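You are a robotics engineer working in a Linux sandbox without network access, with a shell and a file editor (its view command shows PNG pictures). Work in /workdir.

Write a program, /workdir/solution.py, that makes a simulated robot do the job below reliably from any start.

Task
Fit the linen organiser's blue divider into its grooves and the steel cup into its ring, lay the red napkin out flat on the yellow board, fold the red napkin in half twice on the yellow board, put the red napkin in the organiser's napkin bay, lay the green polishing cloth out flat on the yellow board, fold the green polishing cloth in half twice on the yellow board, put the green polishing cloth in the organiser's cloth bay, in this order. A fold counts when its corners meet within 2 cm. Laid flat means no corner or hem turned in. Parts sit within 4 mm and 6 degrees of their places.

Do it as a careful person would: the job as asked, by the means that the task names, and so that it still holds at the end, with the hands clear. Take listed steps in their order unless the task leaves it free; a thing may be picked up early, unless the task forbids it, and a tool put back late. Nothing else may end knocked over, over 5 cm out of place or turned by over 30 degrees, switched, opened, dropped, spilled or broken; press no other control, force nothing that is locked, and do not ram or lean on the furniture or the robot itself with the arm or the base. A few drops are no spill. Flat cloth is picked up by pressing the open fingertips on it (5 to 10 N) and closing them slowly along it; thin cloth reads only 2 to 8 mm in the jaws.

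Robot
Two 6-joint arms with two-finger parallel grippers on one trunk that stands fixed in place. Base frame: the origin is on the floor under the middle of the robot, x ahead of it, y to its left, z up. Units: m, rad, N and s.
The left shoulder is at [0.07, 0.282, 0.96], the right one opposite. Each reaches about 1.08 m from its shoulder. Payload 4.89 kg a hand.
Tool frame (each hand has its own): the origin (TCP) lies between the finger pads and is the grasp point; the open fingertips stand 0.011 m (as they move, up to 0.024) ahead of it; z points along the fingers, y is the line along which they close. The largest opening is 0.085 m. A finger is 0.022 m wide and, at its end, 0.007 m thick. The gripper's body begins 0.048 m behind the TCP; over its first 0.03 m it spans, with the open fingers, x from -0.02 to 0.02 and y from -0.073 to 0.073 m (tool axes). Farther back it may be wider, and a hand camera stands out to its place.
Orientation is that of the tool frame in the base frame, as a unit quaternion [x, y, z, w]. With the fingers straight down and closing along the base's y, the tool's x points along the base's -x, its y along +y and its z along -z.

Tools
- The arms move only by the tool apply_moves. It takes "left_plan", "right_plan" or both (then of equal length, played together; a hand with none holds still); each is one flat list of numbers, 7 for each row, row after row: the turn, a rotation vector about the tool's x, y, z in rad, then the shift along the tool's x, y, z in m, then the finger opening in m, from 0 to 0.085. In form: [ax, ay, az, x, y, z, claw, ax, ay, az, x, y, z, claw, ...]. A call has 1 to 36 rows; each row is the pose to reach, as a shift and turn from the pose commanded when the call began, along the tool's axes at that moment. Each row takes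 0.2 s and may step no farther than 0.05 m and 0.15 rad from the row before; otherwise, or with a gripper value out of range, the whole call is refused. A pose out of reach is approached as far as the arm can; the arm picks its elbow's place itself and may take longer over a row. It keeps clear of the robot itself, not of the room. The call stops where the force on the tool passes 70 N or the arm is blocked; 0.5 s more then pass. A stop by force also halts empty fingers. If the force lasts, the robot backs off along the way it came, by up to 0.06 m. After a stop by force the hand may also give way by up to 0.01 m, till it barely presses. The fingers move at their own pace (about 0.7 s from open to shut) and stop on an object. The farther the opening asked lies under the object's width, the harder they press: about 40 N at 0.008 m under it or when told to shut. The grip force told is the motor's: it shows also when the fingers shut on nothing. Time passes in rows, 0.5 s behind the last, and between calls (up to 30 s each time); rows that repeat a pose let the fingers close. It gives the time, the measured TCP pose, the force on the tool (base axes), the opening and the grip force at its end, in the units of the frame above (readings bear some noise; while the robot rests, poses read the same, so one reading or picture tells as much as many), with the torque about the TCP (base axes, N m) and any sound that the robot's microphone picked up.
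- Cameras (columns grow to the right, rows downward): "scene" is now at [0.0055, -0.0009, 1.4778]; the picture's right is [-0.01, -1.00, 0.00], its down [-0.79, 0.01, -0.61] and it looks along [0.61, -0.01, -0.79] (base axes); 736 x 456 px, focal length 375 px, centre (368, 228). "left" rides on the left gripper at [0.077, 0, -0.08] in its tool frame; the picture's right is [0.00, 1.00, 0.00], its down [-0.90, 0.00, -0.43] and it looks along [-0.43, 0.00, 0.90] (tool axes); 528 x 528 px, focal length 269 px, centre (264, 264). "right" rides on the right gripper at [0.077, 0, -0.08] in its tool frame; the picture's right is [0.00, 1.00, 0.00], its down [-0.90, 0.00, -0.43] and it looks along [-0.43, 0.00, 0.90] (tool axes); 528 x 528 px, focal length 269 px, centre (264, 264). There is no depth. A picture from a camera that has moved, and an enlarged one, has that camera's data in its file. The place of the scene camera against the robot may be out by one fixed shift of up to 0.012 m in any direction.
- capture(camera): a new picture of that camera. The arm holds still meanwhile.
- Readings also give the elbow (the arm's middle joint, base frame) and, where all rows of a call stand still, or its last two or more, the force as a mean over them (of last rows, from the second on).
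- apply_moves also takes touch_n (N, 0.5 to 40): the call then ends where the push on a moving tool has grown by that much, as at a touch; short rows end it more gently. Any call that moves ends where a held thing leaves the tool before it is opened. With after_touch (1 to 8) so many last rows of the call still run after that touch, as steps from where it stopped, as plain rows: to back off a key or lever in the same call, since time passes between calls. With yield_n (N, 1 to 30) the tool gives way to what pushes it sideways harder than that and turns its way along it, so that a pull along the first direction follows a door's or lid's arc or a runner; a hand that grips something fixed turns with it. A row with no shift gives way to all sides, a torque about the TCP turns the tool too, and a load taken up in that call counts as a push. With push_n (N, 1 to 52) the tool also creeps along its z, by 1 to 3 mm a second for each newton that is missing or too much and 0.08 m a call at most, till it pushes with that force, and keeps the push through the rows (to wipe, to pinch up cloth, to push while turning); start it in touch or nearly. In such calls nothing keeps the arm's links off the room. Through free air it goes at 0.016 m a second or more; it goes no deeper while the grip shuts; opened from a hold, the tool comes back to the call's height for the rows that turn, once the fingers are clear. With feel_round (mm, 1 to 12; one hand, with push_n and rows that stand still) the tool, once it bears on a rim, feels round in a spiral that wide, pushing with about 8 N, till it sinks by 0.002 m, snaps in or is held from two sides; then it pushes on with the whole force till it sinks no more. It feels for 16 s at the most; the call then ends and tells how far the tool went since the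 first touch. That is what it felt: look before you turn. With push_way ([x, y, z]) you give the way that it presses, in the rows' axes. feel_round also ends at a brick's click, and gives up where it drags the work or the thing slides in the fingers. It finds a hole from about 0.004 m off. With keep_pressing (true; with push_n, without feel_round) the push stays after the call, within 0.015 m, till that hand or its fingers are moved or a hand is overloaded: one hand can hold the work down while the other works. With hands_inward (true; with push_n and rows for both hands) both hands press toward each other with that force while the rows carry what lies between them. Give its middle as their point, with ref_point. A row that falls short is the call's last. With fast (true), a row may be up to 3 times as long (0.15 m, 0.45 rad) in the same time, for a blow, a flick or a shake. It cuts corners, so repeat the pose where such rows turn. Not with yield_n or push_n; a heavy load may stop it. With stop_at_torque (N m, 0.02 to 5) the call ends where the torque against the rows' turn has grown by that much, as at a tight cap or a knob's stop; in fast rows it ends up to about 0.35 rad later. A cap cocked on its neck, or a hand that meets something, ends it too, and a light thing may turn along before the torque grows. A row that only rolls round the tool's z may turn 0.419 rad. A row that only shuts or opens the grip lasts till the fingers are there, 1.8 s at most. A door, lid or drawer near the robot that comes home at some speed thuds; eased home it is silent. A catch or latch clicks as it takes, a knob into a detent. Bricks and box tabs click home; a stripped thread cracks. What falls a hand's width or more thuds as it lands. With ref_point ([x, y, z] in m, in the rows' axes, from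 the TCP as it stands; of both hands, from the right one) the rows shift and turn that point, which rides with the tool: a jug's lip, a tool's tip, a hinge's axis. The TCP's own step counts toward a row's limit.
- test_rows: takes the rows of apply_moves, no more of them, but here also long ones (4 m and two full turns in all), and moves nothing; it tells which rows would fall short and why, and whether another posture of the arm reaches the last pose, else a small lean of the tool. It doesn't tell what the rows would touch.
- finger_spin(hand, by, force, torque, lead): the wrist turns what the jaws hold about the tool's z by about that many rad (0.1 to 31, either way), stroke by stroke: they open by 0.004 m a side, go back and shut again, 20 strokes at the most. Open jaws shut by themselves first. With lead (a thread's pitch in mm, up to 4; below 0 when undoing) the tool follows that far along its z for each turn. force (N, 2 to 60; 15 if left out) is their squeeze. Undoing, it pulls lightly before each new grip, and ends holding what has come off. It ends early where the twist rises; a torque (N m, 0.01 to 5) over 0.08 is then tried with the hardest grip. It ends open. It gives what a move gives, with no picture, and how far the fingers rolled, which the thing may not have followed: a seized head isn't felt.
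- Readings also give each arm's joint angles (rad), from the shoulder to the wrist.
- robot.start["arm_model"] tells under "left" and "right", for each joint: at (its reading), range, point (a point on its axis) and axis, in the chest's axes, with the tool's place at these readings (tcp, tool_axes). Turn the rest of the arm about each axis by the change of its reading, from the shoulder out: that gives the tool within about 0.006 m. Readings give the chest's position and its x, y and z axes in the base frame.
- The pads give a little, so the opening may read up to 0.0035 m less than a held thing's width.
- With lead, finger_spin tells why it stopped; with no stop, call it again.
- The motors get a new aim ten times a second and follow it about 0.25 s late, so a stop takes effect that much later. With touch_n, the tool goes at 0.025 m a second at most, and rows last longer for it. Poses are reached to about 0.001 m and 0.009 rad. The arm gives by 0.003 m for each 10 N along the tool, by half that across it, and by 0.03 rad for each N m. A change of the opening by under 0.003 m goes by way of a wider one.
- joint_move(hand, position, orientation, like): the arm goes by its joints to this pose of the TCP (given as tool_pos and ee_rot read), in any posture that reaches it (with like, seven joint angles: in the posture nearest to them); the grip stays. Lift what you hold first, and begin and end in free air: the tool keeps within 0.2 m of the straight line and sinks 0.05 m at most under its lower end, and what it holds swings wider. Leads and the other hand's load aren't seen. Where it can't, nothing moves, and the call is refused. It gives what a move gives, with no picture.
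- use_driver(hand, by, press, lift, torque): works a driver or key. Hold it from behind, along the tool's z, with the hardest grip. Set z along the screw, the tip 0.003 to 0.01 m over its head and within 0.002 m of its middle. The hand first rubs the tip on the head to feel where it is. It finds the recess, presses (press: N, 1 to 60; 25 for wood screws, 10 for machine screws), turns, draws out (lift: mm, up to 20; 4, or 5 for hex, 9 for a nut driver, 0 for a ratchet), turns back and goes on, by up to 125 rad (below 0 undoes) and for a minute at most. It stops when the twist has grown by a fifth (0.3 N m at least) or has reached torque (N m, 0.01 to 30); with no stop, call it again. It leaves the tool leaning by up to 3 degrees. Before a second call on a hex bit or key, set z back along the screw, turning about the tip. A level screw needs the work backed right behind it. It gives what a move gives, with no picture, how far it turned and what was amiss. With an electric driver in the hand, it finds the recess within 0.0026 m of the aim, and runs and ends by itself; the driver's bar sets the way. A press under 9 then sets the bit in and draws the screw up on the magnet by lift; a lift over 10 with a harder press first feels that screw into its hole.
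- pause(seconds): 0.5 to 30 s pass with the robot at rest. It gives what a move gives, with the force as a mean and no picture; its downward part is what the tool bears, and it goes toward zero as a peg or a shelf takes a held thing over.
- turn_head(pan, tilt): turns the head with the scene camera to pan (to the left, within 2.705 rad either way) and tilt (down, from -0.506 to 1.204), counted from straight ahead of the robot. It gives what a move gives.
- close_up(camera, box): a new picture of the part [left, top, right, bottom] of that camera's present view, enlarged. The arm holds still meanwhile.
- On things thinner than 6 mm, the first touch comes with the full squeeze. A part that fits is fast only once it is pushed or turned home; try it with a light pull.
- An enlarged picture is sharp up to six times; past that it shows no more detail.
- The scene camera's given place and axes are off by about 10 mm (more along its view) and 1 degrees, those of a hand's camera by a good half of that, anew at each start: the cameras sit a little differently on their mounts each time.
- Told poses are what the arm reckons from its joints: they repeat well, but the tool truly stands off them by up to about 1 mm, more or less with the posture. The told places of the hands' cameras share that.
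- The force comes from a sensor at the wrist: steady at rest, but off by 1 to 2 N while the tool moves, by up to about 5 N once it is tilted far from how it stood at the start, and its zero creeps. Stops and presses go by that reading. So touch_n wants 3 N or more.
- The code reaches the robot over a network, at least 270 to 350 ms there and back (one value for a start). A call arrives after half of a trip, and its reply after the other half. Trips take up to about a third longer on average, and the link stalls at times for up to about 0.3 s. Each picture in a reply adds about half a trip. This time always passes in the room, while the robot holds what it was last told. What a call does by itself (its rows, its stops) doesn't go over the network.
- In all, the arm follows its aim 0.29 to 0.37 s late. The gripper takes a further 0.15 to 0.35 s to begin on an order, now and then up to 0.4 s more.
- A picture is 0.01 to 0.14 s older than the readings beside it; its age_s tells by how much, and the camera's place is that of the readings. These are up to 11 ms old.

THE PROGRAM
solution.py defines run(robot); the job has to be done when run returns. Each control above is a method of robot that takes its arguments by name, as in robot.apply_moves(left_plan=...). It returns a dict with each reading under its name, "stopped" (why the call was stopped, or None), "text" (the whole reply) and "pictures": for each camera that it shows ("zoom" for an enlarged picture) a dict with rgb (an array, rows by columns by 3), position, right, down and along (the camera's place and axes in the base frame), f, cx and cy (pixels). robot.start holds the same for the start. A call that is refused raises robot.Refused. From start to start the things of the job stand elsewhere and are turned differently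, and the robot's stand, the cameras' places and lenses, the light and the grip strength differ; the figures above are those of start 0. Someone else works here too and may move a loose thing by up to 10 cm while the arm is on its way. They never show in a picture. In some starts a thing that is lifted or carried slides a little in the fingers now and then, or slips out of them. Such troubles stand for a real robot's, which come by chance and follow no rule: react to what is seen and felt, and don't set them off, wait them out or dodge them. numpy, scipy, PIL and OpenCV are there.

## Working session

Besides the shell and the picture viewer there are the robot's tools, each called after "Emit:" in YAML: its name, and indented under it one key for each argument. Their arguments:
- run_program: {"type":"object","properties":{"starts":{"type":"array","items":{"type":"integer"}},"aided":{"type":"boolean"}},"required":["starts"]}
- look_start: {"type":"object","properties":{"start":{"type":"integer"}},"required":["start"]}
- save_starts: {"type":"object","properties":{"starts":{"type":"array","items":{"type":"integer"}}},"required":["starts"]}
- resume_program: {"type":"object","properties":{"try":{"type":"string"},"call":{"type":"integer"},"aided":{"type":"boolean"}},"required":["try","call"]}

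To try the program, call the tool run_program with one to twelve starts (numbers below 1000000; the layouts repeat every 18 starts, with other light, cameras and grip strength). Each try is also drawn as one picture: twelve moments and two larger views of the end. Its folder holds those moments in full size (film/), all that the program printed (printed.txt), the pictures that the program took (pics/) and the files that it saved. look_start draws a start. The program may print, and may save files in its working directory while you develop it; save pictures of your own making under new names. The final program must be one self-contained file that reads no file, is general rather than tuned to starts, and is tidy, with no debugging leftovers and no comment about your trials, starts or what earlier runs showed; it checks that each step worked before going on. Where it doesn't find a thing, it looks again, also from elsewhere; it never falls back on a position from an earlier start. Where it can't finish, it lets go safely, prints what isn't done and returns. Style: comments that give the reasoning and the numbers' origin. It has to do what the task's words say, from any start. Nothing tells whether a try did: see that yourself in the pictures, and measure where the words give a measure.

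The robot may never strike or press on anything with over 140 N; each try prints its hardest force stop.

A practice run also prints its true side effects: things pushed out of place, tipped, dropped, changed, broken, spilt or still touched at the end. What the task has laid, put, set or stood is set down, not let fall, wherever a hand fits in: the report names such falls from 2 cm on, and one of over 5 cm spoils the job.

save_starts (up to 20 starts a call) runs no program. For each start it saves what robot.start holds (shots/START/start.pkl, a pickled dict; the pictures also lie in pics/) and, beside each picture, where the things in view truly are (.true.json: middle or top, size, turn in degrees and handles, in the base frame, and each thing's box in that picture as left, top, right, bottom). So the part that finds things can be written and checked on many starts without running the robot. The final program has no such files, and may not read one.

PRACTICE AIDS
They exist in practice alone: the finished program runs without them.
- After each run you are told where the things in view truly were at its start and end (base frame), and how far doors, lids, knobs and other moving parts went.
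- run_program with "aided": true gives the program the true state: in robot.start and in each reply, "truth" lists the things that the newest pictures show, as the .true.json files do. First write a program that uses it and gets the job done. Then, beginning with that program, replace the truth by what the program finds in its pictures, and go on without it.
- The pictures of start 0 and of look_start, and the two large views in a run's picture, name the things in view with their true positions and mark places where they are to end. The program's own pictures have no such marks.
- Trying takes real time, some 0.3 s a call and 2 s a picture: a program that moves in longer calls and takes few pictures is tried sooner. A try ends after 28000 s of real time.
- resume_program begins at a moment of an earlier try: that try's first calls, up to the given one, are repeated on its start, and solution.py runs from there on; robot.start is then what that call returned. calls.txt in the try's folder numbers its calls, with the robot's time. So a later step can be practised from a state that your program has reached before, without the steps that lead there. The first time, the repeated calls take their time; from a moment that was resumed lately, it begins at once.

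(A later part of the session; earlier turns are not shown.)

```bash
cd /workdir; cat dev/src/a_head.py dev/src/b_motion.py
```

```text
"""Stock the linen organiser: fit the divider and the cup, then fold and stow both cloths.

All places are in the board frame. Its origin is the middle of the yellow board's top, u points to
the organiser, v runs from the napkin bay to the cloth bay, and z is up. A hand's pose is the point
where its shut fingertips meet, with the tool's axes as the columns of a matrix.
"""
from functools import partial

import cv2
import numpy as np
from scipy.spatial.transform import Rotation

U, V, UP = np.eye(3)
LEFT, RIGHT = 'left', 'right'
HANDS = (LEFT, RIGHT)

# The things' own measures (m).
BOARD = np.array([.152, .147])      # half sizes
TABLE = -.004                       # the board is 4 mm thick
LABEL = np.array([.060, .022])      # half sizes of the label on each bay's floor
DIVIDER = np.array([.0825, .0025, .0275])   # half sizes
DIVIDER_FOOT = .002                 # its lower edge while it stands in its rest
CUP_RADIUS, CUP_HEIGHT = .025, .070
CLOTHS = {'red': .25, 'green': .26}         # both are squares
# The organiser, measured from the middle between its grooves.
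FLOOR, WALL, RING_TOP = .001, .031, .024
LABELS = {'red': -.090 * V, 'green': .090 * V}
BAYS = {'red': -.087 * V, 'green': .087 * V}
RING = np.array([-.1172, .1440, 0])

# The gripper (m).
OPEN = .085
FINGER = .007                       # a finger's thickness at its end
TIP = .024                          # the shut fingertips, ahead of the TCP
CAMERA = np.array([.077, 0, -.080 - TIP])   # the hand camera, from the shut fingertips
WRIST = .266                        # the wrist, behind the shut fingertips


class Unfinished(Exception):
    """A step could not be done, in spite of its retries."""


def unit(v):
    return np.asarray(v, float) / np.linalg.norm(v)


def flat(p):
    return np.array([p[0], p[1], 0.])


def spin(axis, angle):
    return Rotation.from_rotvec(unit(axis) * angle).as_matrix()


def bearing(v):
    return float(np.arctan2(v[1], v[0]))


def wrap(angle, period=2 * np.pi):
    return (angle + period / 2) % period - period / 2


def heading(way, lean=0.):
    """Tool axes with the fingers down, closing across `way`, and the camera looking along it.

    A positive lean swings the fingers toward `way`.
    """
    x = -unit(flat(way))
    return np.column_stack([x, np.cross(-UP, x), -UP]) @ spin(-V, lean)


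def ground(point):
    """The height of what lies under a point: the board or the table."""
    return 0. if (np.abs(point[:2]) < BOARD).all() else TABLE


def fit(residuals, guess, spread, gates):
    """Gauss-Newton fit that trusts `guess` within `spread` and ignores residuals over each gate."""
    guess, spread = np.array(guess, float), np.array(spread, float)
    x = guess.copy()
    for gate in gates:
        r = residuals(x)
        slopes = np.column_stack([(residuals(x + step * 1e-3) - r) * 1e3 for step in np.diag(spread)])
        weights = np.clip(1 - (r / gate) ** 2, 0, 1) ** 2 / gate ** 2
        x = x - spread * np.linalg.solve(slopes.T @ (slopes * weights[:, None]) + np.eye(len(x)),
                                         slopes.T @ (weights * r) + (x - guess) / spread)
    return x


# ---------------------------------------------------------------- moving

class Arm:
    """One arm's kinematics in the base frame, from the model that the robot gives at the start."""

    def __init__(self, model, chest, chest_axes):
        live = [i for i, axis in enumerate(model['axis']) if np.any(axis)]
        self.rest = np.array(model['at'])[live]
        self.limits = np.array(model['range'])[live]
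        self.points = np.array(model['point'])[live] @ chest_axes + chest
        self.axes = np.array([unit(model['axis'][i]) for i in live]) @ chest_axes
        self.tcp = np.array(model['tcp']) @ chest_axes + chest
        self.tool = (np.array(model['tool_axes']) @ chest_axes).T

    def forward(self, angles):
        R, shift, points, axes = np.eye(3), np.zeros(3), [], []
        turns = Rotation.from_rotvec(self.axes * (angles - self.rest)[:, None]).as_matrix()
        for turn, point, axis in zip(turns, self.points, self.axes):
            points.append(R @ point + shift)
            axes.append(R @ axis)
            shift = shift + R @ (point - turn @ point)
            R = R @ turn
        return R @ self.tcp + shift, R @ self.tool, np.array(points), np.array(axes)

    def reaches(self, tcp, R):
        """Whether the pose has a posture with the elbow still bent and no joint at its stop."""
        angles = self.rest.copy()
        for _ in range(30):
            at, turned, points, axes = self.forward(angles)
            error = np.r_[tcp - at, Rotation.from_matrix(R @ turned.T).as_rotvec() * .3]
            if np.linalg.norm(error) < 3e-4:
                angles[5] = wrap(angles[5])
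                slack = min((angles - self.limits[:, 0]).min(), (self.limits[:, 1] - angles).min())
                return angles[2] > .25 and slack > .05
            J = np.c_[np.cross(axes, at - points), axes * .3].T
            step = J.T @ np.linalg.solve(J @ J.T + 1e-4 * np.eye(6), error)
            angles += step * min(1, .5 / np.abs(step).max())
            angles[2] = max(angles[2], .02)
        return False


class Hands:
    """Both arms, moved in the board frame. A goal is (point, axes, opening); None keeps a part."""

    PARKS = {LEFT: (np.array([-.40, .10, .19]), heading(U)), RIGHT: (np.array([.08, -.30, .19]), heading(V))}
    CLEAR = .10     # fingertips this high pass over everything on the work table

    def __init__(self, robot):
        self.robot = robot
        self.last = dict(robot.start)
        self.origin, self.axes = np.zeros(3), np.eye(3)
        self.offset = {hand: np.zeros(3) for hand in HANDS}     # where a tool truly stands, from its reading
        chest = np.array(self.last['chest position']), np.array(self.last['chest axes'])
        self.arms = {hand: Arm(self.last['arm_model'][hand], *chest) for hand in HANDS}
        self.claw = {hand: min(OPEN, self.gap(hand)) for hand in HANDS}

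    def call(self, control, **arguments):
        reply = getattr(self.robot, control)(**arguments)
        self.last.update(reply)
        return reply

    def local(self, point):
        return (np.array(point) - self.origin) @ self.axes

    def rot(self, hand):
        return self.axes.T @ Rotation.from_quat(self.last[hand + '_ee_rot']).as_matrix()

    def pos(self, hand):
        return self.local(self.last[hand + '_tool_pos']) + self.offset[hand] + self.rot(hand)[:, 2] * TIP

    def gap(self, hand):
        return self.last[hand + '_finger_gap']

    def holds(self, hand):
        """Shut on nothing, the fingers read 0; one layer of cloth reads 1.5 mm."""
        return self.claw[hand] == 0 and self.gap(hand) > .0005

    def force(self, hand):
        return np.array(self.last[hand + '_ft_force']) @ self.axes

    def reaches(self, hand, point, R):
        return self.arms[hand].reaches(self.origin + self.axes @ (point - R[:, 2] * TIP), self.axes @ R)

    def outward(self, hand, point):
        """The level way from the arm's first joint to the point."""
        return flat(point - self.local(self.arms[hand].points[0]))

    def down(self, hand):
        """Straight down, in the hand's axes."""
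        return [float(x) for x in -self.rot(hand)[2]]

    def play(self, paths, **options):
        """Run each hand's list of goals as rows. Returns why it stopped early, or None."""
        count = max(map(len, paths.values()))
        for first in range(0, count, 36):
            plans = {}
            for hand, path in paths.items():
                if first and np.linalg.norm(path[min(first, len(path)) - 1][0] - self.pos(hand)) > .03:
                    return 'out of reach'
                R0 = self.rot(hand)
                tcp = self.pos(hand) - R0[:, 2] * TIP
                rows = []
                for point, R, claw in (path + path[-1:] * (count - len(path)))[first:first + 36]:
                    rows += [*Rotation.from_matrix(R0.T @ R).as_rotvec(), *(point - R[:, 2] * TIP - tcp) @ R0, claw]
                    self.claw[hand] = claw
                plans[hand + '_plan'] = [float(x) for x in rows]
            stopped = self.call('apply_moves', **plans, **options)['stopped']
            if stopped:
                return stopped
        return None

    def split(self, hand, point, R):
        """The tool's axes as a heading angle and a tilt vector.

        The wrist cannot roll through the heading that faces the arm's own base, so the angle is
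        counted from the opposite one. The wrist stands 0.127 m beside the plane of the arm.
        """
        hinge = np.cross(-UP, R[:, 2])
        sine = np.linalg.norm(hinge)
        tilt = hinge / max(sine, 1e-9) * np.arctan2(sine, -R[2, 2])
        way = -(Rotation.from_rotvec(-tilt).as_matrix() @ R)[:, 0]
        out = self.outward(hand, point - R[:, 2] * WRIST)
        middle = bearing(out) + (1 if hand == LEFT else -1) * np.arcsin(.127 / np.linalg.norm(out))
        return np.r_[middle + wrap(bearing(way) - middle), tilt]

    def go(self, goals, step=.04, turn=.13, hold=0, **options):
        """Move the hands together along straight lines through their goals, then hold for some rows."""
        goals = {hand: goal if isinstance(goal, list) else [goal] for hand, goal in goals.items()}
        paths = {hand: [(self.pos(hand), self.rot(hand), self.claw[hand])] for hand in goals}
        for leg in range(max(map(len, goals.values()))):
            legs, rows = {}, 1
            for hand, goal in goals.items():
                a = paths[hand][-1]
                b = [old if new is None else new for old, new in zip(a, goal[min(leg, len(goal) - 1)])]
                start = self.split(hand, *a[:2])
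                change = self.split(hand, *b[:2]) - start
                angle = np.linalg.norm(change)
                rows = max(rows, (np.linalg.norm(b[0] - a[0]) + TIP * angle) / step, angle / turn)
                legs[hand] = a[0], b[0] - a[0], start, change, b[2]
            rows = int(np.ceil(rows))
            for hand, (point, shift, start, change, claw) in legs.items():
                for part in np.arange(1, rows + 1) / rows:
                    angle, *tilt = start + change * part
                    R = Rotation.from_rotvec(tilt).as_matrix() @ heading([np.cos(angle), np.sin(angle)])
                    paths[hand].append((point + shift * part, R, claw))
        return self.play({hand: path[1:] + path[-1:] * hold for hand, path in paths.items()}, **options)

    def travel(self, goals, hold=1):
        """Go up, across and down to each hand's goal."""
        def raised(point):
            return flat(point) + UP * max(point[2], self.CLEAR)
        for inward in (0, .03):     # a stretched arm can rise only if it also draws in
            starts = {hand: self.pos(hand) - unit(self.outward(hand, self.pos(hand))) * inward for hand in goals}
            stopped = self.go({hand: [(raised(starts[hand]), None, None), (raised(point), R, claw), (point, R, claw)]
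                               for hand, (point, R, claw) in goals.items()}, step=.045, hold=hold)
            if stopped and stopped != 'out of reach' and 'left the tool' not in stopped:
                raise Unfinished('an arm was stopped on its way: ' + stopped)
            if all(np.linalg.norm(self.pos(hand) - goal[0]) < .03 for hand, goal in goals.items()):
                return

    def park(self, *hands):
        away = [hand for hand in hands if np.linalg.norm(self.pos(hand) - self.PARKS[hand][0]) > .02]
        if away:
            self.travel({hand: (*self.PARKS[hand], OPEN) for hand in away}, hold=0)

    def grip(self, claw, *hands):
        self.claw.update({hand: claw for hand in hands})
        self.call('apply_moves', **{hand + '_plan': [0.] * 6 + [float(claw)] for hand in hands})

    def press(self, hand, force, rows, **options):
        """Creep straight down until the hand pushes with this force."""
        return self.play({hand: [(self.pos(hand), self.rot(hand), self.claw[hand])] * rows},
                         push_n=force, push_way=self.down(hand), **options)
```

```bash
cd /workdir; cat dev/src/c_vision.py dev/src/d_eyes.py
```

```text
# ---------------------------------------------------------------- seeing

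# Hue range (degrees) and least saturation; wide enough for the cameras' colour casts.
# The blue limit leaves out the pale blue of the next table.
COLOURS = {'yellow': (40, 72, .24), 'red': (-20, 16, .42), 'green': (110, 180, .20), 'blue': (190, 235, .34)}


def disc(radius):
    return cv2.getStructuringElement(cv2.MORPH_ELLIPSE, (2 * radius + 1,) * 2)


def blobs(mask):
    """The outer contours in a mask, largest first."""
    found = cv2.findContours(mask.astype(np.uint8), cv2.RETR_EXTERNAL, cv2.CHAIN_APPROX_NONE)[0]
    return sorted((contour[:, 0] for contour in found), key=cv2.contourArea, reverse=True)


def rectangle(points):
    """Middle, angle of the long side and (long, short) sizes of the least rectangle round the points."""
    middle, size, angle = cv2.minAreaRect(np.float32(points)[:, :2] * 1000)
    angle = np.radians(angle) + (np.pi / 2 if size[1] > size[0] else 0)
    return flat(middle) / 1000, wrap(angle, np.pi), np.sort(size)[::-1] / 1000


class View:
    """A picture with its camera, which `locate` sets in the board frame."""

    def __init__(self, camera, picture):
        self.camera, self.rgb, self.f = camera, picture['rgb'], picture['f']
        self.centre = np.array([picture['cx'], picture['cy']]) - .5
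        self.told = np.array(picture['position']), np.column_stack([picture[k] for k in ('right', 'down', 'along')])
        self.outlines = {}

    def locate(self, origin, axes, mount):
        """`mount` is how the camera truly sits against its told place: a shift and a turn."""
        place, R = self.told
        self.place = (place + R @ mount[:3] - origin) @ axes
        self.R = axes.T @ R @ Rotation.from_rotvec(mount[3:]).as_matrix()
        return self

    def pixels(self, points):
        seen = (points - self.place) @ self.R
        return self.centre + self.f * seen[..., :2] / np.maximum(seen[..., 2:], 1e-3)

    def cast(self, pixels, z):
        """Where the pixels' rays meet the level plane at this height."""
        rays = np.c_[(pixels - self.centre) / self.f, np.ones(len(pixels))] @ self.R.T
        return self.place + rays * ((z - self.place[2]) / np.minimum(rays[:, 2:], -1e-3))

    def plan(self, image, z, middle, half, step):
        """The image as seen straight down on a level plane; columns follow u and rows follow v."""
        u, v = np.meshgrid(*(m + np.arange(-half, half + step / 2, step) for m in middle[:2]))
        where = self.pixels(np.dstack([u, v, np.full_like(u, z)])).astype(np.float32)
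        return cv2.remap(np.float32(image), where[..., 0], where[..., 1], cv2.INTER_LINEAR)

    def mask(self, colour):
        low, high, least = COLOURS[colour]
        smooth = cv2.GaussianBlur(np.float32(self.rgb) / 255, (0, 0), .8)
        hue, saturation, value = np.moveaxis(cv2.cvtColor(smooth, cv2.COLOR_RGB2HSV), -1, 0)
        return ((hue - low) % 360 < high - low) & (saturation > least) & (value > .15)

    def outline(self, colour):
        """Points where the colour falls to half its strength, to a quarter of a pixel."""
        if colour not in self.outlines:
            r, g, b = np.moveaxis(cv2.GaussianBlur(np.float32(self.rgb), (0, 0), .7), -1, 0)
            strength = {'yellow': g - b, 'red': r - g, 'green': g - r}[colour]
            inner = cv2.erode(np.float32(self.mask(colour)), disc(1))
            level = cv2.blur(strength * inner, (21, 21)) / np.maximum(cv2.blur(inner, (21, 21)), 1e-3)
            share = cv2.resize(np.where(level > 5, strength / np.maximum(level, 5), 0), None, fx=4, fy=4)
            edges = [(edge[::16] - 1.5) / 4 for edge in blobs(share > .5) if cv2.contourArea(edge) > 2000]
            self.outlines[colour] = self.within(np.vstack(edges + [np.zeros((0, 2))]))
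        return self.outlines[colour]

    def within(self, pixels):
        return pixels[((pixels > 3) & (pixels < np.array(self.rgb.shape[1::-1]) - 4)).all(1)]

    def outside(self, colour, z, middle, yaw, half):
        """The colour's outline on a plane, and how many pixels it lies outside a rectangle there."""
        points = self.cast(self.outline(colour), z)
        beyond = (np.abs(((points - middle) @ spin(UP, yaw))[:, :2]) - half).max(1)
        return points, beyond * self.f / np.linalg.norm(points - self.place, axis=1)

    def board_errors(self):
        """The cloths hide the board's -u edge, so that one is left out."""
        points, errors = self.outside('yellow', 0, 0, 0, BOARD)
        return np.where(points[:, 0] > -.09, errors, 1e3)

    def label_errors(self, organiser):
        middle, yaw = flat(organiser), organiser[2]
        return np.concatenate([self.outside(colour, FLOOR, middle + spin(UP, yaw) @ place, yaw, LABEL)[1]
                               for colour, place in LABELS.items()])

    def organiser_guess(self):
        """The organiser's (u, v, yaw) from a patch of the size of one of its labels, or None."""
        for colour, place in LABELS.items():
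            for edge in blobs(cv2.morphologyEx(np.uint8(self.mask(colour)), cv2.MORPH_CLOSE, disc(2)))[:8]:
                middle, yaw, size = rectangle(self.cast(edge, FLOOR))
                if np.abs(size / LABEL / 2 - 1).max() < .17 and middle[0] > BOARD[0] and abs(yaw) < .7:
                    return np.r_[(middle - spin(UP, yaw) @ place)[:2], yaw]
        return None

    def divider_errors(self, edge, middle, R):
        """How many pixels each edge point lies outside the outline of a divider in this pose."""
        signs = np.array([(a, b, c) for a in (-1, 1) for b in (-1, 1) for c in (-1, 1)])
        corners = self.pixels(middle + (signs * DIVIDER) @ R.T)
        hull = corners[cv2.convexHull(np.float32(corners), returnPoints=False)[:, 0]]
        sides = np.roll(hull, -1, 0) - hull
        normals = sides[:, ::-1] * [1, -1] / np.linalg.norm(sides, axis=1)[:, None]
        return (edge @ normals.T - (hull * normals).sum(1)).max(1)

    def divider_edge(self):
        pieces = [edge for edge in blobs(self.mask('blue')) if len(edge) > 60]
        return self.within(np.vstack(pieces + [np.zeros((0, 2))]))[::2]

    def upright_divider(self, foot):
        """The (u, v, yaw) of the divider, standing with its lower edge at this height, or None."""
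        edge, best = self.divider_edge(), (0, None)

        def errors(x):
            return self.divider_errors(edge, flat(x) + UP * (foot + DIVIDER[2]), spin(UP, x[2]))
        for piece in blobs(self.mask('blue'))[:3]:
            top = self.cast(piece, foot + 2 * DIVIDER[2])
            middle, yaw, size = rectangle(top)
            if not .09 < size[0] < .22:
                continue
            # Cast on the plane of the top edge, the side face falls toward the camera.
            away = spin(UP, yaw) @ V
            away *= np.sign(away @ (middle - self.place))
            middle = middle + away * (size[1] / 2 - DIVIDER[1])
            pose = fit(errors, [*middle[:2], yaw], [.03, .03, .2], (30, 20, 12, 8, 5, 3, 3, 3))
            best = max(best, ((np.abs(errors(pose)) < 2).sum() * 2 / len(piece), pose), key=lambda b: b[0])
        # The face that the yellow board lights may not show as blue, and then half the outline fits.
        return best[1] if best[0] > .33 else None

    def divider_ends(self, pose, foot):
        """Where the divider's top edge ends, along its length from `pose`; nan for an end out of view."""
        turn, along = spin(UP, pose[2]), np.arange(-.11, .11, .0002)
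        line = flat(pose) + UP * (foot + 2 * DIVIDER[2]) + np.outer(along, turn @ U)
        where = np.float32([self.pixels(line + turn @ V * side) for side in (-.001, 0, .001)])
        blue = cv2.remap(np.float32(self.rgb[..., 2]) - self.rgb[..., 0], where[..., 0], where[..., 1],
                         cv2.INTER_LINEAR, borderValue=np.nan).mean(0)
        ends = []
        for order in (slice(None), slice(None, None, -1)):
            strength = np.nan_to_num(blue[order])
            near = np.argmax(strength > 45)
            # Half way between the ground and the edge's own blue, 2 to 5 mm inside.
            level = (strength[near + 10:near + 25].mean() + strength[max(near - 20, 0)]) / 2 if near < 600 else np.inf
            first = np.argmax(strength > level)
            ends.append(along[order][first] if first > 10 and np.isfinite(blue[order][first - 10]) else np.nan)
        return np.array(ends)

    def cloth(self, colour, low=(-.5, -.4), high=(.17, .4), least=7000):
        """The outline of the largest piece of this cloth between two places, or None."""
        def above(mask):
            return np.uint8(self.plan(mask, .002, (0, 0), .5, .001) > .5)
        places = np.dstack(np.meshgrid(*[np.arange(-500, 501) / 1000] * 2))
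        piece = above(self.mask(colour)) & ((places > low) & (places < high)).all(2)
        piece = cv2.morphologyEx(cv2.morphologyEx(piece, cv2.MORPH_OPEN, disc(1)), cv2.MORPH_CLOSE, disc(9))
        # The green cloth has a pale border, 10 mm wide. On the board, a hem ends where the yellow begins.
        piece = cv2.dilate(piece, np.ones((21, 21) if colour == 'green' else (1, 1)))
        piece |= cv2.dilate(piece, disc(5)) & (np.abs(places) < BOARD - .003).all(2)
        piece &= ~above(np.any([self.mask(other) for other in COLOURS if other != colour], 0))
        edges = blobs(cv2.morphologyEx(piece, cv2.MORPH_OPEN, disc(1)))
        if edges and cv2.contourArea(edges[0]) > least:
            return np.c_[edges[0] / 1000 - .5, np.zeros(len(edges[0]))]
        return None

    def rim_scores(self, z, middle, half, step):
        """For each place in a square, the share of a circle of the cup's size that shows as an edge."""
        margin = int(round(CUP_RADIUS / step)) + 4
        image = cv2.GaussianBlur(self.plan(np.sqrt(self.rgb / 255), z, middle, half + margin * step, step), (0, 0), .8)
        gu, gv = (cv2.Sobel(image, cv2.CV_32F, *order, scale=1 / 8) for order in ((1, 0), (0, 1)))
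        # Edge directions as doubled angles: the steel is lighter than its ground here, darker there.
        cosine, sine, power = (gu * gu - gv * gv).sum(2), (2 * gu * gv).sum(2), (gu * gu + gv * gv).sum(2)
        power += (12 * step) ** 2 * 3
        u, v = np.meshgrid(*[np.arange(-margin, margin + 1) * step] * 2)
        ring = np.exp(-((np.hypot(u, v) - CUP_RADIUS + .0005) / .0012) ** 2)
        angle = 2 * np.arctan2(v, u)
        scores = sum(cv2.filter2D(part / power, -1, np.float32(ring * wave(angle) / ring.sum()))
                     for part, wave in ((cosine, np.cos), (sine, np.sin)))
        return scores[margin:-margin, margin:-margin]


def cup_rim(views, z, middle, half, step=.001):
    """The best place for the cup's rim at this height in a square, and its score from 0 to 1."""
    scores = np.mean([view.rim_scores(z, middle, half, step) for view in views], 0)
    row, column = np.unravel_index(scores.argmax(), scores.shape)
    return flat(middle) + flat(np.array([column, row]) * step - half), scores.max()


class Eyes:
    """Takes pictures, and finds the board frame and how the hand cameras sit on their mounts."""

    # Camera place, heading and lean of the survey. Opposite headings tell a camera's own shift
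    # from the board's, and the spread of places tells its roll from the board's turn.
    SURVEY = {
        RIGHT: [((.17, -.10, .27), V, 0), ((.26, -.07, .20), V, 0), ((.25, 0, .27), -U, 0), ((.12, .02, .20), U, 0),
                ((.03, 0, .27), U, 0), ((-.06, .04, .24), V, .2)],
        LEFT: [((-.08, -.03, .22), V, 0), ((-.10, 0, .27), U, 0), ((-.03, .18, .27), -V, 0), ((.15, .05, .21), -U, -.35),
               ((-.12, .15, .22), U, 0), ((-.30, .02, .30), U, 0)]}

    OVER_BAYS = (.25, .02, .27), -U, -.2

    def __init__(self, hands):
        self.hands = hands
        self.mounts = {camera: np.zeros(6) for camera in (LEFT, RIGHT, 'scene')}
        self.organiser = None       # (u, v, yaw)
        self.edge = None            # the v of the table's front edge

    def placed(self, view):
        hands = self.hands
        origin = hands.origin - hands.axes @ hands.offset.get(view.camera, np.zeros(3))
        return view.locate(origin, hands.axes, self.mounts[view.camera])

    def snap(self, camera):
        return self.placed(View(camera, self.hands.call('capture', camera=camera)['pictures'][camera]))

    def look(self, hand, place, way, lean=0.):
        """Bring a hand's camera to this place and take a picture."""
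        R = heading(way, lean)
        self.hands.travel({hand: (np.array(place) - R @ CAMERA, R, OPEN)})
        return self.snap(hand)

    def in_organiser(self, place):
        return flat(self.organiser) + spin(UP, self.organiser[2]) @ place

    def sight_board(self):
        """A first board frame from the head camera, good to some 3 cm. The labels tell which way is u."""
        hands, view = self.hands, self.snap('scene')
        heights = np.arange(.55, .95, .002)
        for edge in blobs(view.mask('yellow'))[:2]:
            # The board's known size tells its height.
            view.locate(np.zeros(3), np.eye(3), np.zeros(6))
            z = min(heights, key=lambda z: abs(rectangle(view.cast(edge, z))[2].sum() - 2 * BOARD.sum()))
            middle, yaw, size = rectangle(view.cast(edge, z))
            for quarter in range(4 if np.abs(size - 2 * BOARD).max() < .02 else 0):
                origin, axes = middle + UP * z, spin(UP, yaw + quarter * np.pi / 2)
                self.organiser = view.locate(origin, axes, np.zeros(6)).organiser_guess()
                if self.organiser is not None:
                    hands.origin, hands.axes = origin, axes
                    return True
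        return False

    def find_board(self):
        hands = self.hands
        if self.sight_board():
            return
        # The hands may hide the labels: take them up and aside, then look round.
        hands.go({hand: [(flat(hands.pos(hand)) + UP * 1.08, None, None), (np.array([.5, side, 1.08]), None, None)]
                  for hand, side in ((LEFT, .42), (RIGHT, -.5))})
        for pan, tilt in ((0, .9), (-.3, .8), (.3, .8), (-.8, .8), (.8, .8), (0, .6)):
            hands.call('turn_head', pan=pan, tilt=tilt)
            if self.sight_board():
                return
        raise Unfinished('the yellow board and the organiser were not found')

    def touch_board(self):
        """No picture from above tells the board's height from the camera's, so feel it."""
        hands = self.hands
        hands.travel({RIGHT: (np.array([.03, -.04, .07]), heading(V), 0.)})
        for _ in range(3):
            if hands.go({RIGHT: (hands.pos(RIGHT) - UP * .05, None, None)}, step=.005, touch_n=4):
                hands.press(RIGHT, 4, 5)
                hands.origin = hands.origin + UP * hands.pos(RIGHT)[2]
                return
        raise Unfinished('the board was not felt where it was seen')

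    def touch_edge(self):
        """Feel for the table's front edge with the shut fingertips, from the open side."""
        hands, R = self.hands, spin(U, 1.) @ heading(U)
        hands.travel({RIGHT: (np.array([.12, -BOARD[1] - .07, TABLE - .016]), R, 0.)})
        if not hands.go({RIGHT: (hands.pos(RIGHT) + V * .07, None, None)}, step=.004, touch_n=4):
            raise Unfinished("the table's edge was not felt before the board")
        # What touches is the upper finger's outer edge.
        self.edge = hands.pos(RIGHT)[1] + FINGER * np.cos(1.)
        hands.go({RIGHT: (hands.pos(RIGHT) - V * .02, None, None)})

    def calibrate(self, views):
        """Fit the board frame, the organiser and both camera mounts to the edges in these pictures."""
        hands = self.hands
        origin, axes = hands.origin, hands.axes

        def errors(x, labels):
            hands.origin, hands.axes = origin + axes @ flat(x), axes @ spin(UP, x[2])
            self.organiser, self.mounts[LEFT], self.mounts[RIGHT] = x[3:6], x[6:12], x[12:18]
            hands.offset[LEFT] = flat(x[20:])       # the arms may differ by 2 mm; the right one sets the frame
            # Two numbers are how far each camera's blur moves an edge, in pixels.
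            return np.concatenate([
                np.r_[self.placed(view).board_errors(), view.label_errors(self.organiser) if labels else []]
                - x[18 + (view.camera == RIGHT)] for view in views])
        spread = [.03, .03, .05] * 2 + [.005, .005, .01, .008, .008, .008] * 2 + [.3, .3, .002, .002]
        # The frame comes first, or the mounts would take up its error. The labels come last: they are
        # narrower than the first frame may be off.
        x = np.zeros(len(spread))
        x[:3] = fit(lambda frame: errors(np.r_[frame, x[3:]], False), x[:3], spread[:3], (60, 60, 50, 40, 30, 30, 25, 25))
        x = fit(lambda x: errors(x, False), x, spread, (25, 25, 20, 20, 15, 12, 8, 5))
        errors(x, False)
        guesses = [guess for guess in (view.organiser_guess() for view in views) if guess is not None]
        if not guesses:
            return False
        x[3:6] = np.median(guesses, 0)
        x = fit(lambda x: errors(x, True), x, spread, (10, 8, 5, 3, 2, 2, 1.5, 1.5))
        misfit = np.abs(errors(x, True))
        # With a right fit, most points that lie near an edge lie on it.
        return (misfit < 1).sum() > max(120 * len(views), .7 * (misfit < 4).sum())

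    def survey(self):
        hands = self.hands
        self.find_board()
        hands.park(*HANDS)
        self.touch_board()
        for _ in range(2):
            views = []
            for hand, stations in self.SURVEY.items():
                views += [self.look(hand, *station) for station in stations]
                hands.park(hand)
            if self.calibrate(views):
                return self.touch_edge()
        raise Unfinished('the pictures of the board and the organiser do not agree')

    def read_labels(self, views):
        """The organiser's (u, v, yaw) as these pictures show it, or None. A cloth may cover one label."""
        guesses = [guess for guess in (view.organiser_guess() for view in views) if guess is not None]
        if not guesses:
            return None
        return fit(lambda x: np.concatenate([view.label_errors(x) for view in views]),
                   np.median(guesses, 0), [.02, .02, .1], (12, 8, 5, 3, 2, 2))

    def find_organiser(self):
        """The organiser is loose, so look anew where it is. Returns the pictures."""
        self.hands.park(LEFT)
        for stations in ((((.17, -.10, .27), V), ((.12, .02, .20), U), self.OVER_BAYS), (((.12, -.05, .36), U),)):
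            views = [self.look(RIGHT, *station) for station in stations]
            organiser = self.read_labels(views)
            if organiser is not None:
                self.organiser = organiser
                return views
        raise Unfinished('the organiser was not found')
```

```bash
cd /workdir; cat dev/src/e_parts.py dev/src/g_run.py; cat dev/dbg.py dev/hooks.py dev/t3.py dev/x20.py dev/x12.py
```

```text
# ---------------------------------------------------------------- the divider and the cup

class Parts:
    """Fits the two rigid parts. Each has about 1 mm of play in its place."""

    BITE = .027     # how far the fingertips reach down past a part's top; the cup allows 0.028
    HOVER = .055    # the fingertips' height over the grasp, for the last look

    def __init__(self, hands, eyes):
        self.hands, self.eyes = hands, eyes

    def take(self, hand, point, R, least, most):
        """Come down on a part and close on it. False if it is not there with the right width."""
        hands, claw = self.hands, self.hands.claw[hand]
        hands.go({hand: (point + UP * (self.BITE + .012), R, None)}, hold=1)
        hands.go({hand: (point, R, None)}, step=.005, hold=1, touch_n=6)
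        if np.linalg.norm(hands.pos(hand) - point) < .003:
            hands.grip(0, hand)
            if least < hands.gap(hand) < most:
                return True
            hands.grip(claw, hand)
        hands.go({hand: (point + UP * self.HOVER, R, None)})
        return False

    def insert(self, hand, seat, R, depth):
        """Lower the held part into a pocket this deep, till the hand is at `seat`. True if it got there.

        The organiser is loose and the divider turns in the fingers under 2 N at one end. So the part
        goes only 2 mm in at first, and is led round on the rim till the force is gone.
        """
        hands = self.hands
        for _ in range(2):      # the second move takes out what the first one missed
            hands.go({hand: (seat + UP * (depth + .003), R, None)}, step=.01, hold=3)
        free, before = hands.force(hand)[2], UP * .005
        for offset in [np.zeros(3)] + [spin(UP, turn * np.pi / 4) @ U * radius
                                       for radius in (.0012, .0024) for turn in range(8)]:
            if hands.go({hand: (hands.pos(hand) + offset - before, None, None)}, step=.002, hold=4):
                return False
            before = offset
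            if hands.force(hand)[2] - free < .7:
                hands.go({hand: (hands.pos(hand) - UP * (depth + .002), None, None)}, step=.004, touch_n=6)
                hands.press(hand, 10, 6)
                return hands.gap(hand) > .001 and hands.pos(hand)[2] - seat[2] < .004
        return False

    def let_go(self, hand, claw):
        hands = self.hands
        hands.go({hand: (hands.pos(hand) + UP * .003, None, None)})
        hands.grip(claw, hand)
        hands.go({hand: (hands.pos(hand) + UP * self.HOVER, None, None)}, step=.02, hold=1)

    def put_back(self, hand, point, R, claw):
        """Stand a part where it was taken from, to take it anew."""
        hands = self.hands
        hands.go({hand: [(flat(hands.pos(hand)) + UP * (point[2] + .045), None, None), (point + UP * .045, R, None),
                         (point + UP * .025, R, None)]}, step=.025, hold=2)
        hands.go({hand: (point - UP * .004, R, None)}, step=.004, touch_n=8)
        self.let_go(hand, claw)

    # The divider is held by its faces, with the camera on the side away from the robot: there the
    # camera rises as the hand leans out to reach the grooves.

    def divider_grasp(self, pose, offset, lean):
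        turn = spin(UP, pose[2])
        height = DIVIDER_FOOT + 2 * DIVIDER[2] - self.BITE
        return flat(pose) + turn @ U * offset + UP * height, turn @ heading(-U, -lean)

    def divider_hold(self, pose):
        """The hand, and the most central and upright hold, that reaches both the divider and its grooves."""
        for lean, offset in ((0, 0), (.2, -.01), (.35, -.02), (.5, -.03), (.65, -.05), (.8, -.05)):
            for hand in (RIGHT, LEFT):
                holds = [self.divider_grasp(place, offset, lean) for place in (pose, self.eyes.organiser)]
                if all(self.hands.reaches(hand, point + UP * rise, R) for point, R in holds for rise in (0, self.HOVER)):
                    return hand, offset, lean
        raise Unfinished('no hand reaches both the divider and its grooves')

    def find_divider(self):
        for hand, place, way in ((LEFT, (-.05, .14, .26), U), (RIGHT, (.15, -.05, .30), V), (LEFT, (-.2, .05, .33), U)):
            self.hands.park(*set(HANDS) - {hand})
            pose = self.eyes.look(hand, place, way).upright_divider(DIVIDER_FOOT)
            if pose is not None:
                return pose
        raise Unfinished('the divider was not found standing')

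    def seat_divider(self, hand, offset, lean):
        """Carry the divider over its grooves, a little above the walls, and lower it in. True if it went in."""
        hands, eyes, rise = self.hands, self.eyes, UP * (WALL + .008)
        height = hands.pos(hand)[2] + FLOOR - DIVIDER_FOOT
        hands.go({hand: (hands.pos(hand) + rise, None, None)}, step=.025)
        for _ in range(3):
            seat, R = self.divider_grasp(eyes.organiser, offset, lean)
            seat[2] = height
            hands.go({hand: (seat + rise, R, None)}, step=.025, hold=2)
            seen = eyes.read_labels([eyes.snap(hand)])
            if seen is None or not hands.holds(hand):
                return False
            if np.abs((seen - eyes.organiser) / [.004, .004, .03]).max() < 1:
                return self.insert(hand, seat, R, WALL - FLOOR)
            eyes.organiser = seen       # it has been moved
        return False

    def divider_seated(self, hand):
        """Whether the divider's top edge runs between the labels and ends where it should."""
        view = self.eyes.snap(hand)
        seen = self.eyes.read_labels([view])
        return seen is not None and abs(view.divider_ends(seen, FLOOR)[1] - DIVIDER[0]) < .004

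    def fit_divider(self):
        hands, eyes = self.hands, self.eyes
        pose = None
        for _ in range(8):
            pose = self.find_divider() if pose is None else pose
            hand, offset, lean = self.divider_hold(pose)
            hands.park(*set(HANDS) - {hand})
            point, R = self.divider_grasp(pose, offset, lean)
            hands.travel({hand: (point + UP * self.HOVER, R, .06)})
            view = eyes.snap(hand)
            aim, pose = pose, view.upright_divider(DIVIDER_FOOT)
            if pose is None or np.linalg.norm((pose - aim)[:2]) > .01:
                continue
            ends = view.divider_ends(pose, DIVIDER_FOOT)
            if abs(ends[1] - ends[0] - 2 * DIVIDER[0]) < .005:
                pose += spin(UP, pose[2]) @ U * ends.mean()
            point, R = self.divider_grasp(pose, offset, lean)
            if not self.take(hand, point, R, .001, .008):
                continue
            point, R = hands.pos(hand), hands.rot(hand)
            if self.seat_divider(hand, (point - flat(pose)) @ spin(UP, pose[2]) @ U, lean):
                self.let_go(hand, .04)
                if self.divider_seated(hand):
                    return
            elif hands.holds(hand):
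                self.put_back(hand, point, R, .06)
            eyes.find_organiser()
            pose = None
        raise Unfinished('the divider would not go into its grooves')

    # The cup is held across, with the hand leaning straight away from its arm's base if need be.

    def cup_grasp(self, hand, place, foot, lean):
        return flat(place) + UP * (foot + CUP_HEIGHT - self.BITE), heading(self.hands.outward(hand, place), lean)

    def cup_hold(self, place):
        for lean in (0, .15, .3, .45, .6):
            for hand in HANDS:
                holds = [self.cup_grasp(hand, at, TABLE, lean) for at in (place, self.eyes.in_organiser(RING))]
                if all(self.hands.reaches(hand, point + UP * rise, R) for point, R in holds for rise in (0, self.HOVER)):
                    return hand, lean
        raise Unfinished('no hand reaches both the cup and its ring')

    def find_cup(self):
        """Where the cup stands, and whether the green hem is at its wall.

        Only the cup's rim is a circle of its size in the same place from two sides.
        """
        for hand, middle, half in ((LEFT, (-.11, .17), .14), (LEFT, (-.1, .05), .25), (RIGHT, (.18, .05), .18)):
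            self.hands.park(*set(HANDS) - {hand})
            views = [self.eyes.look(hand, (middle[0] - .06, middle[1] + side, .16 + half), U) for side in (-.05, .03)]
            place, score = cup_rim(views, TABLE + CUP_HEIGHT, middle, half)
            if score > .5:
                cloth = views[1].cloth('green')
                return place, cloth is not None and np.linalg.norm(cloth - place, axis=1).min() < CUP_RADIUS + .008
        raise Unfinished('the cup was not found standing')

    def take_cup(self, hand, place, R):
        """Aim anew from right above the cup and take it. Returns the grasp point, or None."""
        hands, height = self.hands, ground(place) + CUP_HEIGHT
        hands.park(*set(HANDS) - {hand})
        hands.travel({hand: (place + UP * (height - self.BITE + self.HOVER), R, OPEN)})
        place, score = cup_rim([self.eyes.snap(hand)], height, place, .012, .0004)
        point = place + UP * (height - self.BITE)
        return point if score > .45 and self.take(hand, point, R, .044, .054) else None

    def free_cup(self, place):
        """A hem that is caught on the cup would come along with it, but it slides off over the rim.

        So tip the cup toward the cloth, hold the cloth down, draw the cup away and stand it on the board.
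        """
        hands = self.hands
        lean = next((lean for lean in (.5, .4, .3) if hands.reaches(LEFT, place + UP * .1, heading(-U, lean))), .2)
        R, tilt = heading(-U, lean), lean + .9      # past a lean of 0.9 the forearm nears the table
        point = self.take_cup(LEFT, place, R)
        if point is None:
            return
        edge = flat(point) - U * CUP_RADIUS + UP * TABLE
        turns = [(part, spin(-V, tilt * part)) for part in np.linspace(0, 1, 15)]
        arc = [(edge + UP * .003 + np.array([.04, 0, .012]) * part + turn @ (point - edge), turn @ R, 0.)
               for part, turn in turns]
        if not hands.play({LEFT: arc}):
            pin, pinning = place + np.array([-.06, -.11, TABLE]), heading(V, .6)
            hands.travel({RIGHT: (pin + np.array([0, -.06, .1]), pinning, .02)}, hold=0)
            hands.go({RIGHT: [(pin + UP * height, None, None) for height in (.025, .015, .008)]}, hold=1)
            hands.press(RIGHT, 8, 6)
            hands.go({LEFT: [(hands.pos(LEFT) + U * x + UP * .012, None, None) for x in (.04, .125)]}, step=.005, touch_n=8)
            hands.go({RIGHT: (pin + np.array([0, -.06, .1]), None, None)}, step=.025)
            hands.park(RIGHT)
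        if hands.gap(LEFT) > .04:
            spot = np.array([-.07, .04, CUP_HEIGHT - self.BITE])
            hands.go({LEFT: [(flat(hands.pos(LEFT)) * [1, 0, 0] + spot * [0, 1, 1] + UP * .015, None, None),
                             (spot + UP * .012, R, None)]}, step=.015, hold=1)
            hands.go({LEFT: (spot - UP * .003, None, None)}, step=.004, touch_n=5)
        self.let_go(LEFT, OPEN)

    def fit_cup(self):
        hands, eyes = self.hands, self.eyes
        for _ in range(8):
            place, caught = self.find_cup()
            if caught:
                self.free_cup(place)
                continue
            eyes.find_organiser()
            hand, lean = self.cup_hold(place)
            R = self.cup_grasp(hand, place, TABLE, lean)[1]
            point = self.take_cup(hand, place, R)
            if point is None:
                continue
            seat, turned = self.cup_grasp(hand, eyes.in_organiser(RING), FLOOR, lean)
            hands.go({hand: [(flat(point) + UP * (seat[2] + .031), None, None), (seat + UP * .031, turned, None)]},
                     step=.02, hold=1)
            if hands.gap(hand) < .04:
                hands.grip(OPEN, hand)
            elif self.insert(hand, seat, turned, RING_TOP - FLOOR):
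                self.let_go(hand, OPEN)
                place, score = cup_rim([eyes.snap(hand)], FLOOR + CUP_HEIGHT, seat, .012, .0004)
                eyes.find_organiser()
                if score > .45 and np.linalg.norm(place - eyes.in_organiser(RING)) < .005:
                    return
            else:
                self.put_back(hand, point, R, OPEN)
        raise Unfinished('the cup would not go into its ring')


# ---------------------------------------------------------------- the job

def withdraw(hands):
    """Set down on the board whatever a hand still holds, and take both hands clear."""
    for hand, u in ((RIGHT, .08), (LEFT, -.08)):
        if hands.holds(hand):
            hands.travel({hand: (U * u + UP * hands.CLEAR, hands.rot(hand), 0.)})
            hands.go({hand: (U * u, None, None)}, step=.005, touch_n=5)
            hands.grip(OPEN, hand)
        hands.park(hand)


def run(robot):
    hands = Hands(robot)
    eyes = Eyes(hands)
    parts, cloths = Parts(hands, eyes), Cloths(hands, eyes)
    steps = [('find the board and the organiser', eyes.survey),
             ('fit the divider', parts.fit_divider), ('fit the cup', parts.fit_cup)]
    for colour in CLOTHS:
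        steps += [(f'{verb} the {colour} cloth', partial(step, colour))
                  for verb, step in (('lay out', cloths.lay_out), ('fold', cloths.fold_once),
                                     ('fold again', cloths.fold_again), ('put away', cloths.stow))]
    for done, (_, step) in enumerate(steps):
        try:
            step()
        except (Unfinished, robot.Refused) as reason:
            print(f'Stopped: {reason}. Not done: ' + ', '.join(name for name, _ in steps[done:]) + '.')
            break
    try:
        if eyes.organiser is not None:      # before that there is no board frame, and nothing is held
            withdraw(hands)
    except (Unfinished, robot.Refused) as reason:
        print(f'The hands could not be taken clear: {reason}.')
# ---- dev hooks
import os, re, pickle, functools, traceback, builtins
np.set_printoptions(precision=1, suppress=True, linewidth=200)
_log = open('log.txt', 'a'); D = {'truth': {}, 'n': 0, 'depth': 0}
def log(*a): _log.write(' '.join(str(x) for x in a) + '\n'); _log.flush()
def print(*a): log('PRINT', *a); builtins.print(*a)
def start_no(): return int(re.search(r'start(\d+)', os.getcwd()).group(1))
def next_variant():
    q = open('/workdir/dev/queue').read().split(); open('/workdir/dev/queue', 'w').write(' '.join(q[1:])); log('VARIANT', q[0]); return q[0]
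def fmt(x):
    if isinstance(x, np.ndarray): return '[' + ','.join('%.1f' % (1000 * v) for v in x.ravel()) + ']' if x.size <= 12 and x.shape != (3, 3) else '.'
    if isinstance(x, (float, np.floating)): return '%.4g' % x
    if isinstance(x, (tuple, list)): return '(' + ' '.join(fmt(v) for v in x) + ')' if len(x) < 9 else '..'
    if isinstance(x, dict): return '{' + ' '.join(f'{k}:{fmt(v)}' for k, v in x.items()) + '}'
    if isinstance(x, (str, int, bool, np.bool_)) or x is None: return str(x)
    return '.'
def trace(cls, *names):
    for name in names:
        f = getattr(cls, name) if cls else globals()[name]
        def w(*a, f=f, name=name, **k):
            r = f(*a, **k); log('%4.0f c%d' % (D['hands'].last['clock'], D['n']), name, *[s for s in map(fmt, a) if s != '.'], '->', fmt(r)); return r
        setattr(cls, name, w) if cls else globals().__setitem__(name, w)
_call = Hands.call
def call(self, control, **a):
    D['hands'] = self; rep = _call(self, control, **a); D['n'] += 1
    for t in rep.get('truth') or []: D['truth'][t['name']] = t
    for l in rep.get('text', '').split('\n'):
        if l and not l.startswith(('clock', 'left_', 'right_', 'chest', 'head pan', 'left joints allow', 'right joints allow')) and 'picture' not in l[:40] and l != 'taken' and 'stops so far' not in l and 'as much as' not in l and 'cx and cy' not in l: log('     c%d TEXT' % D['n'], l[:170])
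    return rep
Hands.call = call
_snap = Eyes.snap
def snap(self, camera):
    v = _snap(self, camera); D['eyes'] = self
    pickle.dump((v.__dict__, dict(D['truth']), self.hands.origin, self.hands.axes), open('v%03d.pkl' % D['n'], 'wb')); return v
Eyes.snap = snap
def true(name):
    t = D['truth'].get(name); h = D['hands']
    if t: log('     TRUE', name, fmt(h.local(t.get('centre') or t['top'])), 'yaw %.1f' % np.degrees(wrap(np.radians(t['yaw']) - bearing(h.axes[:, 0]), np.pi)), 'tilt', t.get('tilt'))
def save_state(eyes): pickle.dump((eyes.hands.origin, eyes.hands.axes, eyes.mounts, eyes.organiser, eyes.hands.offset, eyes.edge), open(f'/workdir/dev/state/{start_no()}.pkl', 'wb'))
def load_state(eyes): eyes.hands.origin, eyes.hands.axes, eyes.mounts, eyes.organiser, eyes.hands.offset, eyes.edge = (pickle.load(open(f'/workdir/dev/state/{start_no()}.pkl', 'rb')) + (eyes.hands.offset, -.177))[:6]
RED_, GREEN_ = 'red napkin', 'green polishing cloth'
def tcloth(name, tag=''):
    t = D['truth'].get(name); h = D['hands']
    if not t: return
    c = h.local(t['own_corners']); d = lambda i, j: round(1000 * np.linalg.norm(c[i] - c[j]))
    log('     TRUE', tag, name[:3], *['%d,%d,%d' % tuple((x * 1000).round()) for x in c], 'top', round((t['top_z'] - h.origin[2]) * 1000), 'open', t['lies_open'], '| 01,23:', d(0, 1), d(2, 3), '03,12:', d(0, 3), d(1, 2), '02,13:', d(0, 2), d(1, 3))
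NAME = [RED_]
def tc(tag):
    t = D['truth'].get(NAME[0]); h = D['hands']
    if not t: return
    c = h.local(t['own_corners'])
    log(' ', 'c%d' % D['n'], tag, *['%d,%d,%d' % tuple((x * 1000).round()) for x in c], 'top %d' % round((t['top_z'] - h.origin[2]) * 1000), *['%s %.1f' % (k[0], h.gap(k) * 1000) for k in HANDS if h.gap(k) < .01])
def after(cls, *names):
    for name in names:
        f = getattr(cls, name)
        def w(*a, f=f, name=name, **k):
            r = f(*a, **k); tc(name); return r
        setattr(cls, name, w)
after(Cloths, 'slide', 'scoop', 'draw_out', 'sweep')
_co = corners_of
def corners_of(o, a):
    c = _co(o, a); log('     seen', *['%d,%d' % tuple((x[:2] * 1000).round()) for x in c]); return c
def result(tag):
    t = D['truth'].get(NAME[0]); h = D['hands']
    if not t: return
    c = h.local(t['own_corners']); d = lambda i, j: round(1000 * np.linalg.norm(c[i] - c[j]))
    if tag == 'flat': r = min(d(i, (i + 1) % 4) for i in range(4)), min(d(0, 2), d(1, 3))
    elif tag == 'f1': r = d(0, 3), d(1, 2), ' '.join('%d,%d' % tuple(((c[i] - c[j])[:2] * 1000).round()) for i, j in ((0, 3), (1, 2)))
    else: r = max(d(i, j) for i in range(4) for j in range(4)), ' '.join('%d,%d' % tuple(((x - c.mean(0))[:2] * 1000).round()) for x in c)
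    log('RES', NAME[0][:3], tag, 'c%d' % D['n'], *r, 'top', round((t['top_z'] - h.origin[2]) * 1000))
def results(name, tag):
    f = getattr(Cloths, name)
    def w(self, colour):
        NAME[0] = RED_ if colour == 'red' else GREEN_
        try: f(self, colour)
        finally: result(tag)
    setattr(Cloths, name, w)
STEPS = ('lay_out', 'fold_once', 'fold_again', 'stow')
for n_, t_ in zip(STEPS, ('flat', 'f1', 'f2', 'bay')): results(n_, t_)
def cloth_steps(cloths, colour, first=0):
    if first: cloths.look(colour)
    for n in STEPS[first:]: getattr(cloths, n)(colour)
def setup(robot):
    hands = Hands(robot); eyes = Eyes(hands); load_state(eyes); D['hands'] = hands
    for k in HANDS:
        if hands.gap(k) < .008: hands.claw[k] = 0.
    return hands, eyes, Cloths(hands, eyes)
_carry = Cloths.carry
def carry(self, *a, **k):
    r = _carry(self, *a, **k)
    if r: log('RES carry stopped', r)
    if VERB: tc('carry')
    return r
Cloths.carry = carry; VERB = []
trace(Parts, 'put_back', 'free_cup', 'divider_seated', 'insert')
trace(Cloths, 'retreat', 'hop')
def then(cls, name, g):
    f = getattr(cls, name)
    def w(self): f(self); g(self)
    setattr(cls, name, w)
then(Eyes, 'survey', lambda e: (save_state(e), log('RES edge', fmt(e.edge), fmt(e.hands.offset[LEFT]))))
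then(Parts, 'fit_divider', lambda p: true('divider'))
then(Parts, 'fit_cup', lambda p: (true('straw cup'), save_state(p.eyes), log('RES parts c%d' % D['n'])))
_run = run
def run(robot):
    try: _run(robot)
    except Exception: log('RES', traceback.format_exc()[-500:])
trace(Cloths, 'hop')
def run(robot):
    hands, eyes, cl = setup(robot)
    try:
        hands.park(*HANDS)
        cl.lay_out('red'); cl.fold_once('red'); cl.fold_again('red')
    except Exception: log('RES', traceback.format_exc()[-400:])
def run(robot):
    hands, eyes, cl = setup(robot)
    VERB.append(1)
    try:
        colour, first, *a = next_variant().split(',')
        Cloths.P.update({k: float(v) for k, v in (x.split('=') for x in a)})
        cloth_steps(cl, colour, int(first))
    except Exception: log(traceback.format_exc()[-400:])
```

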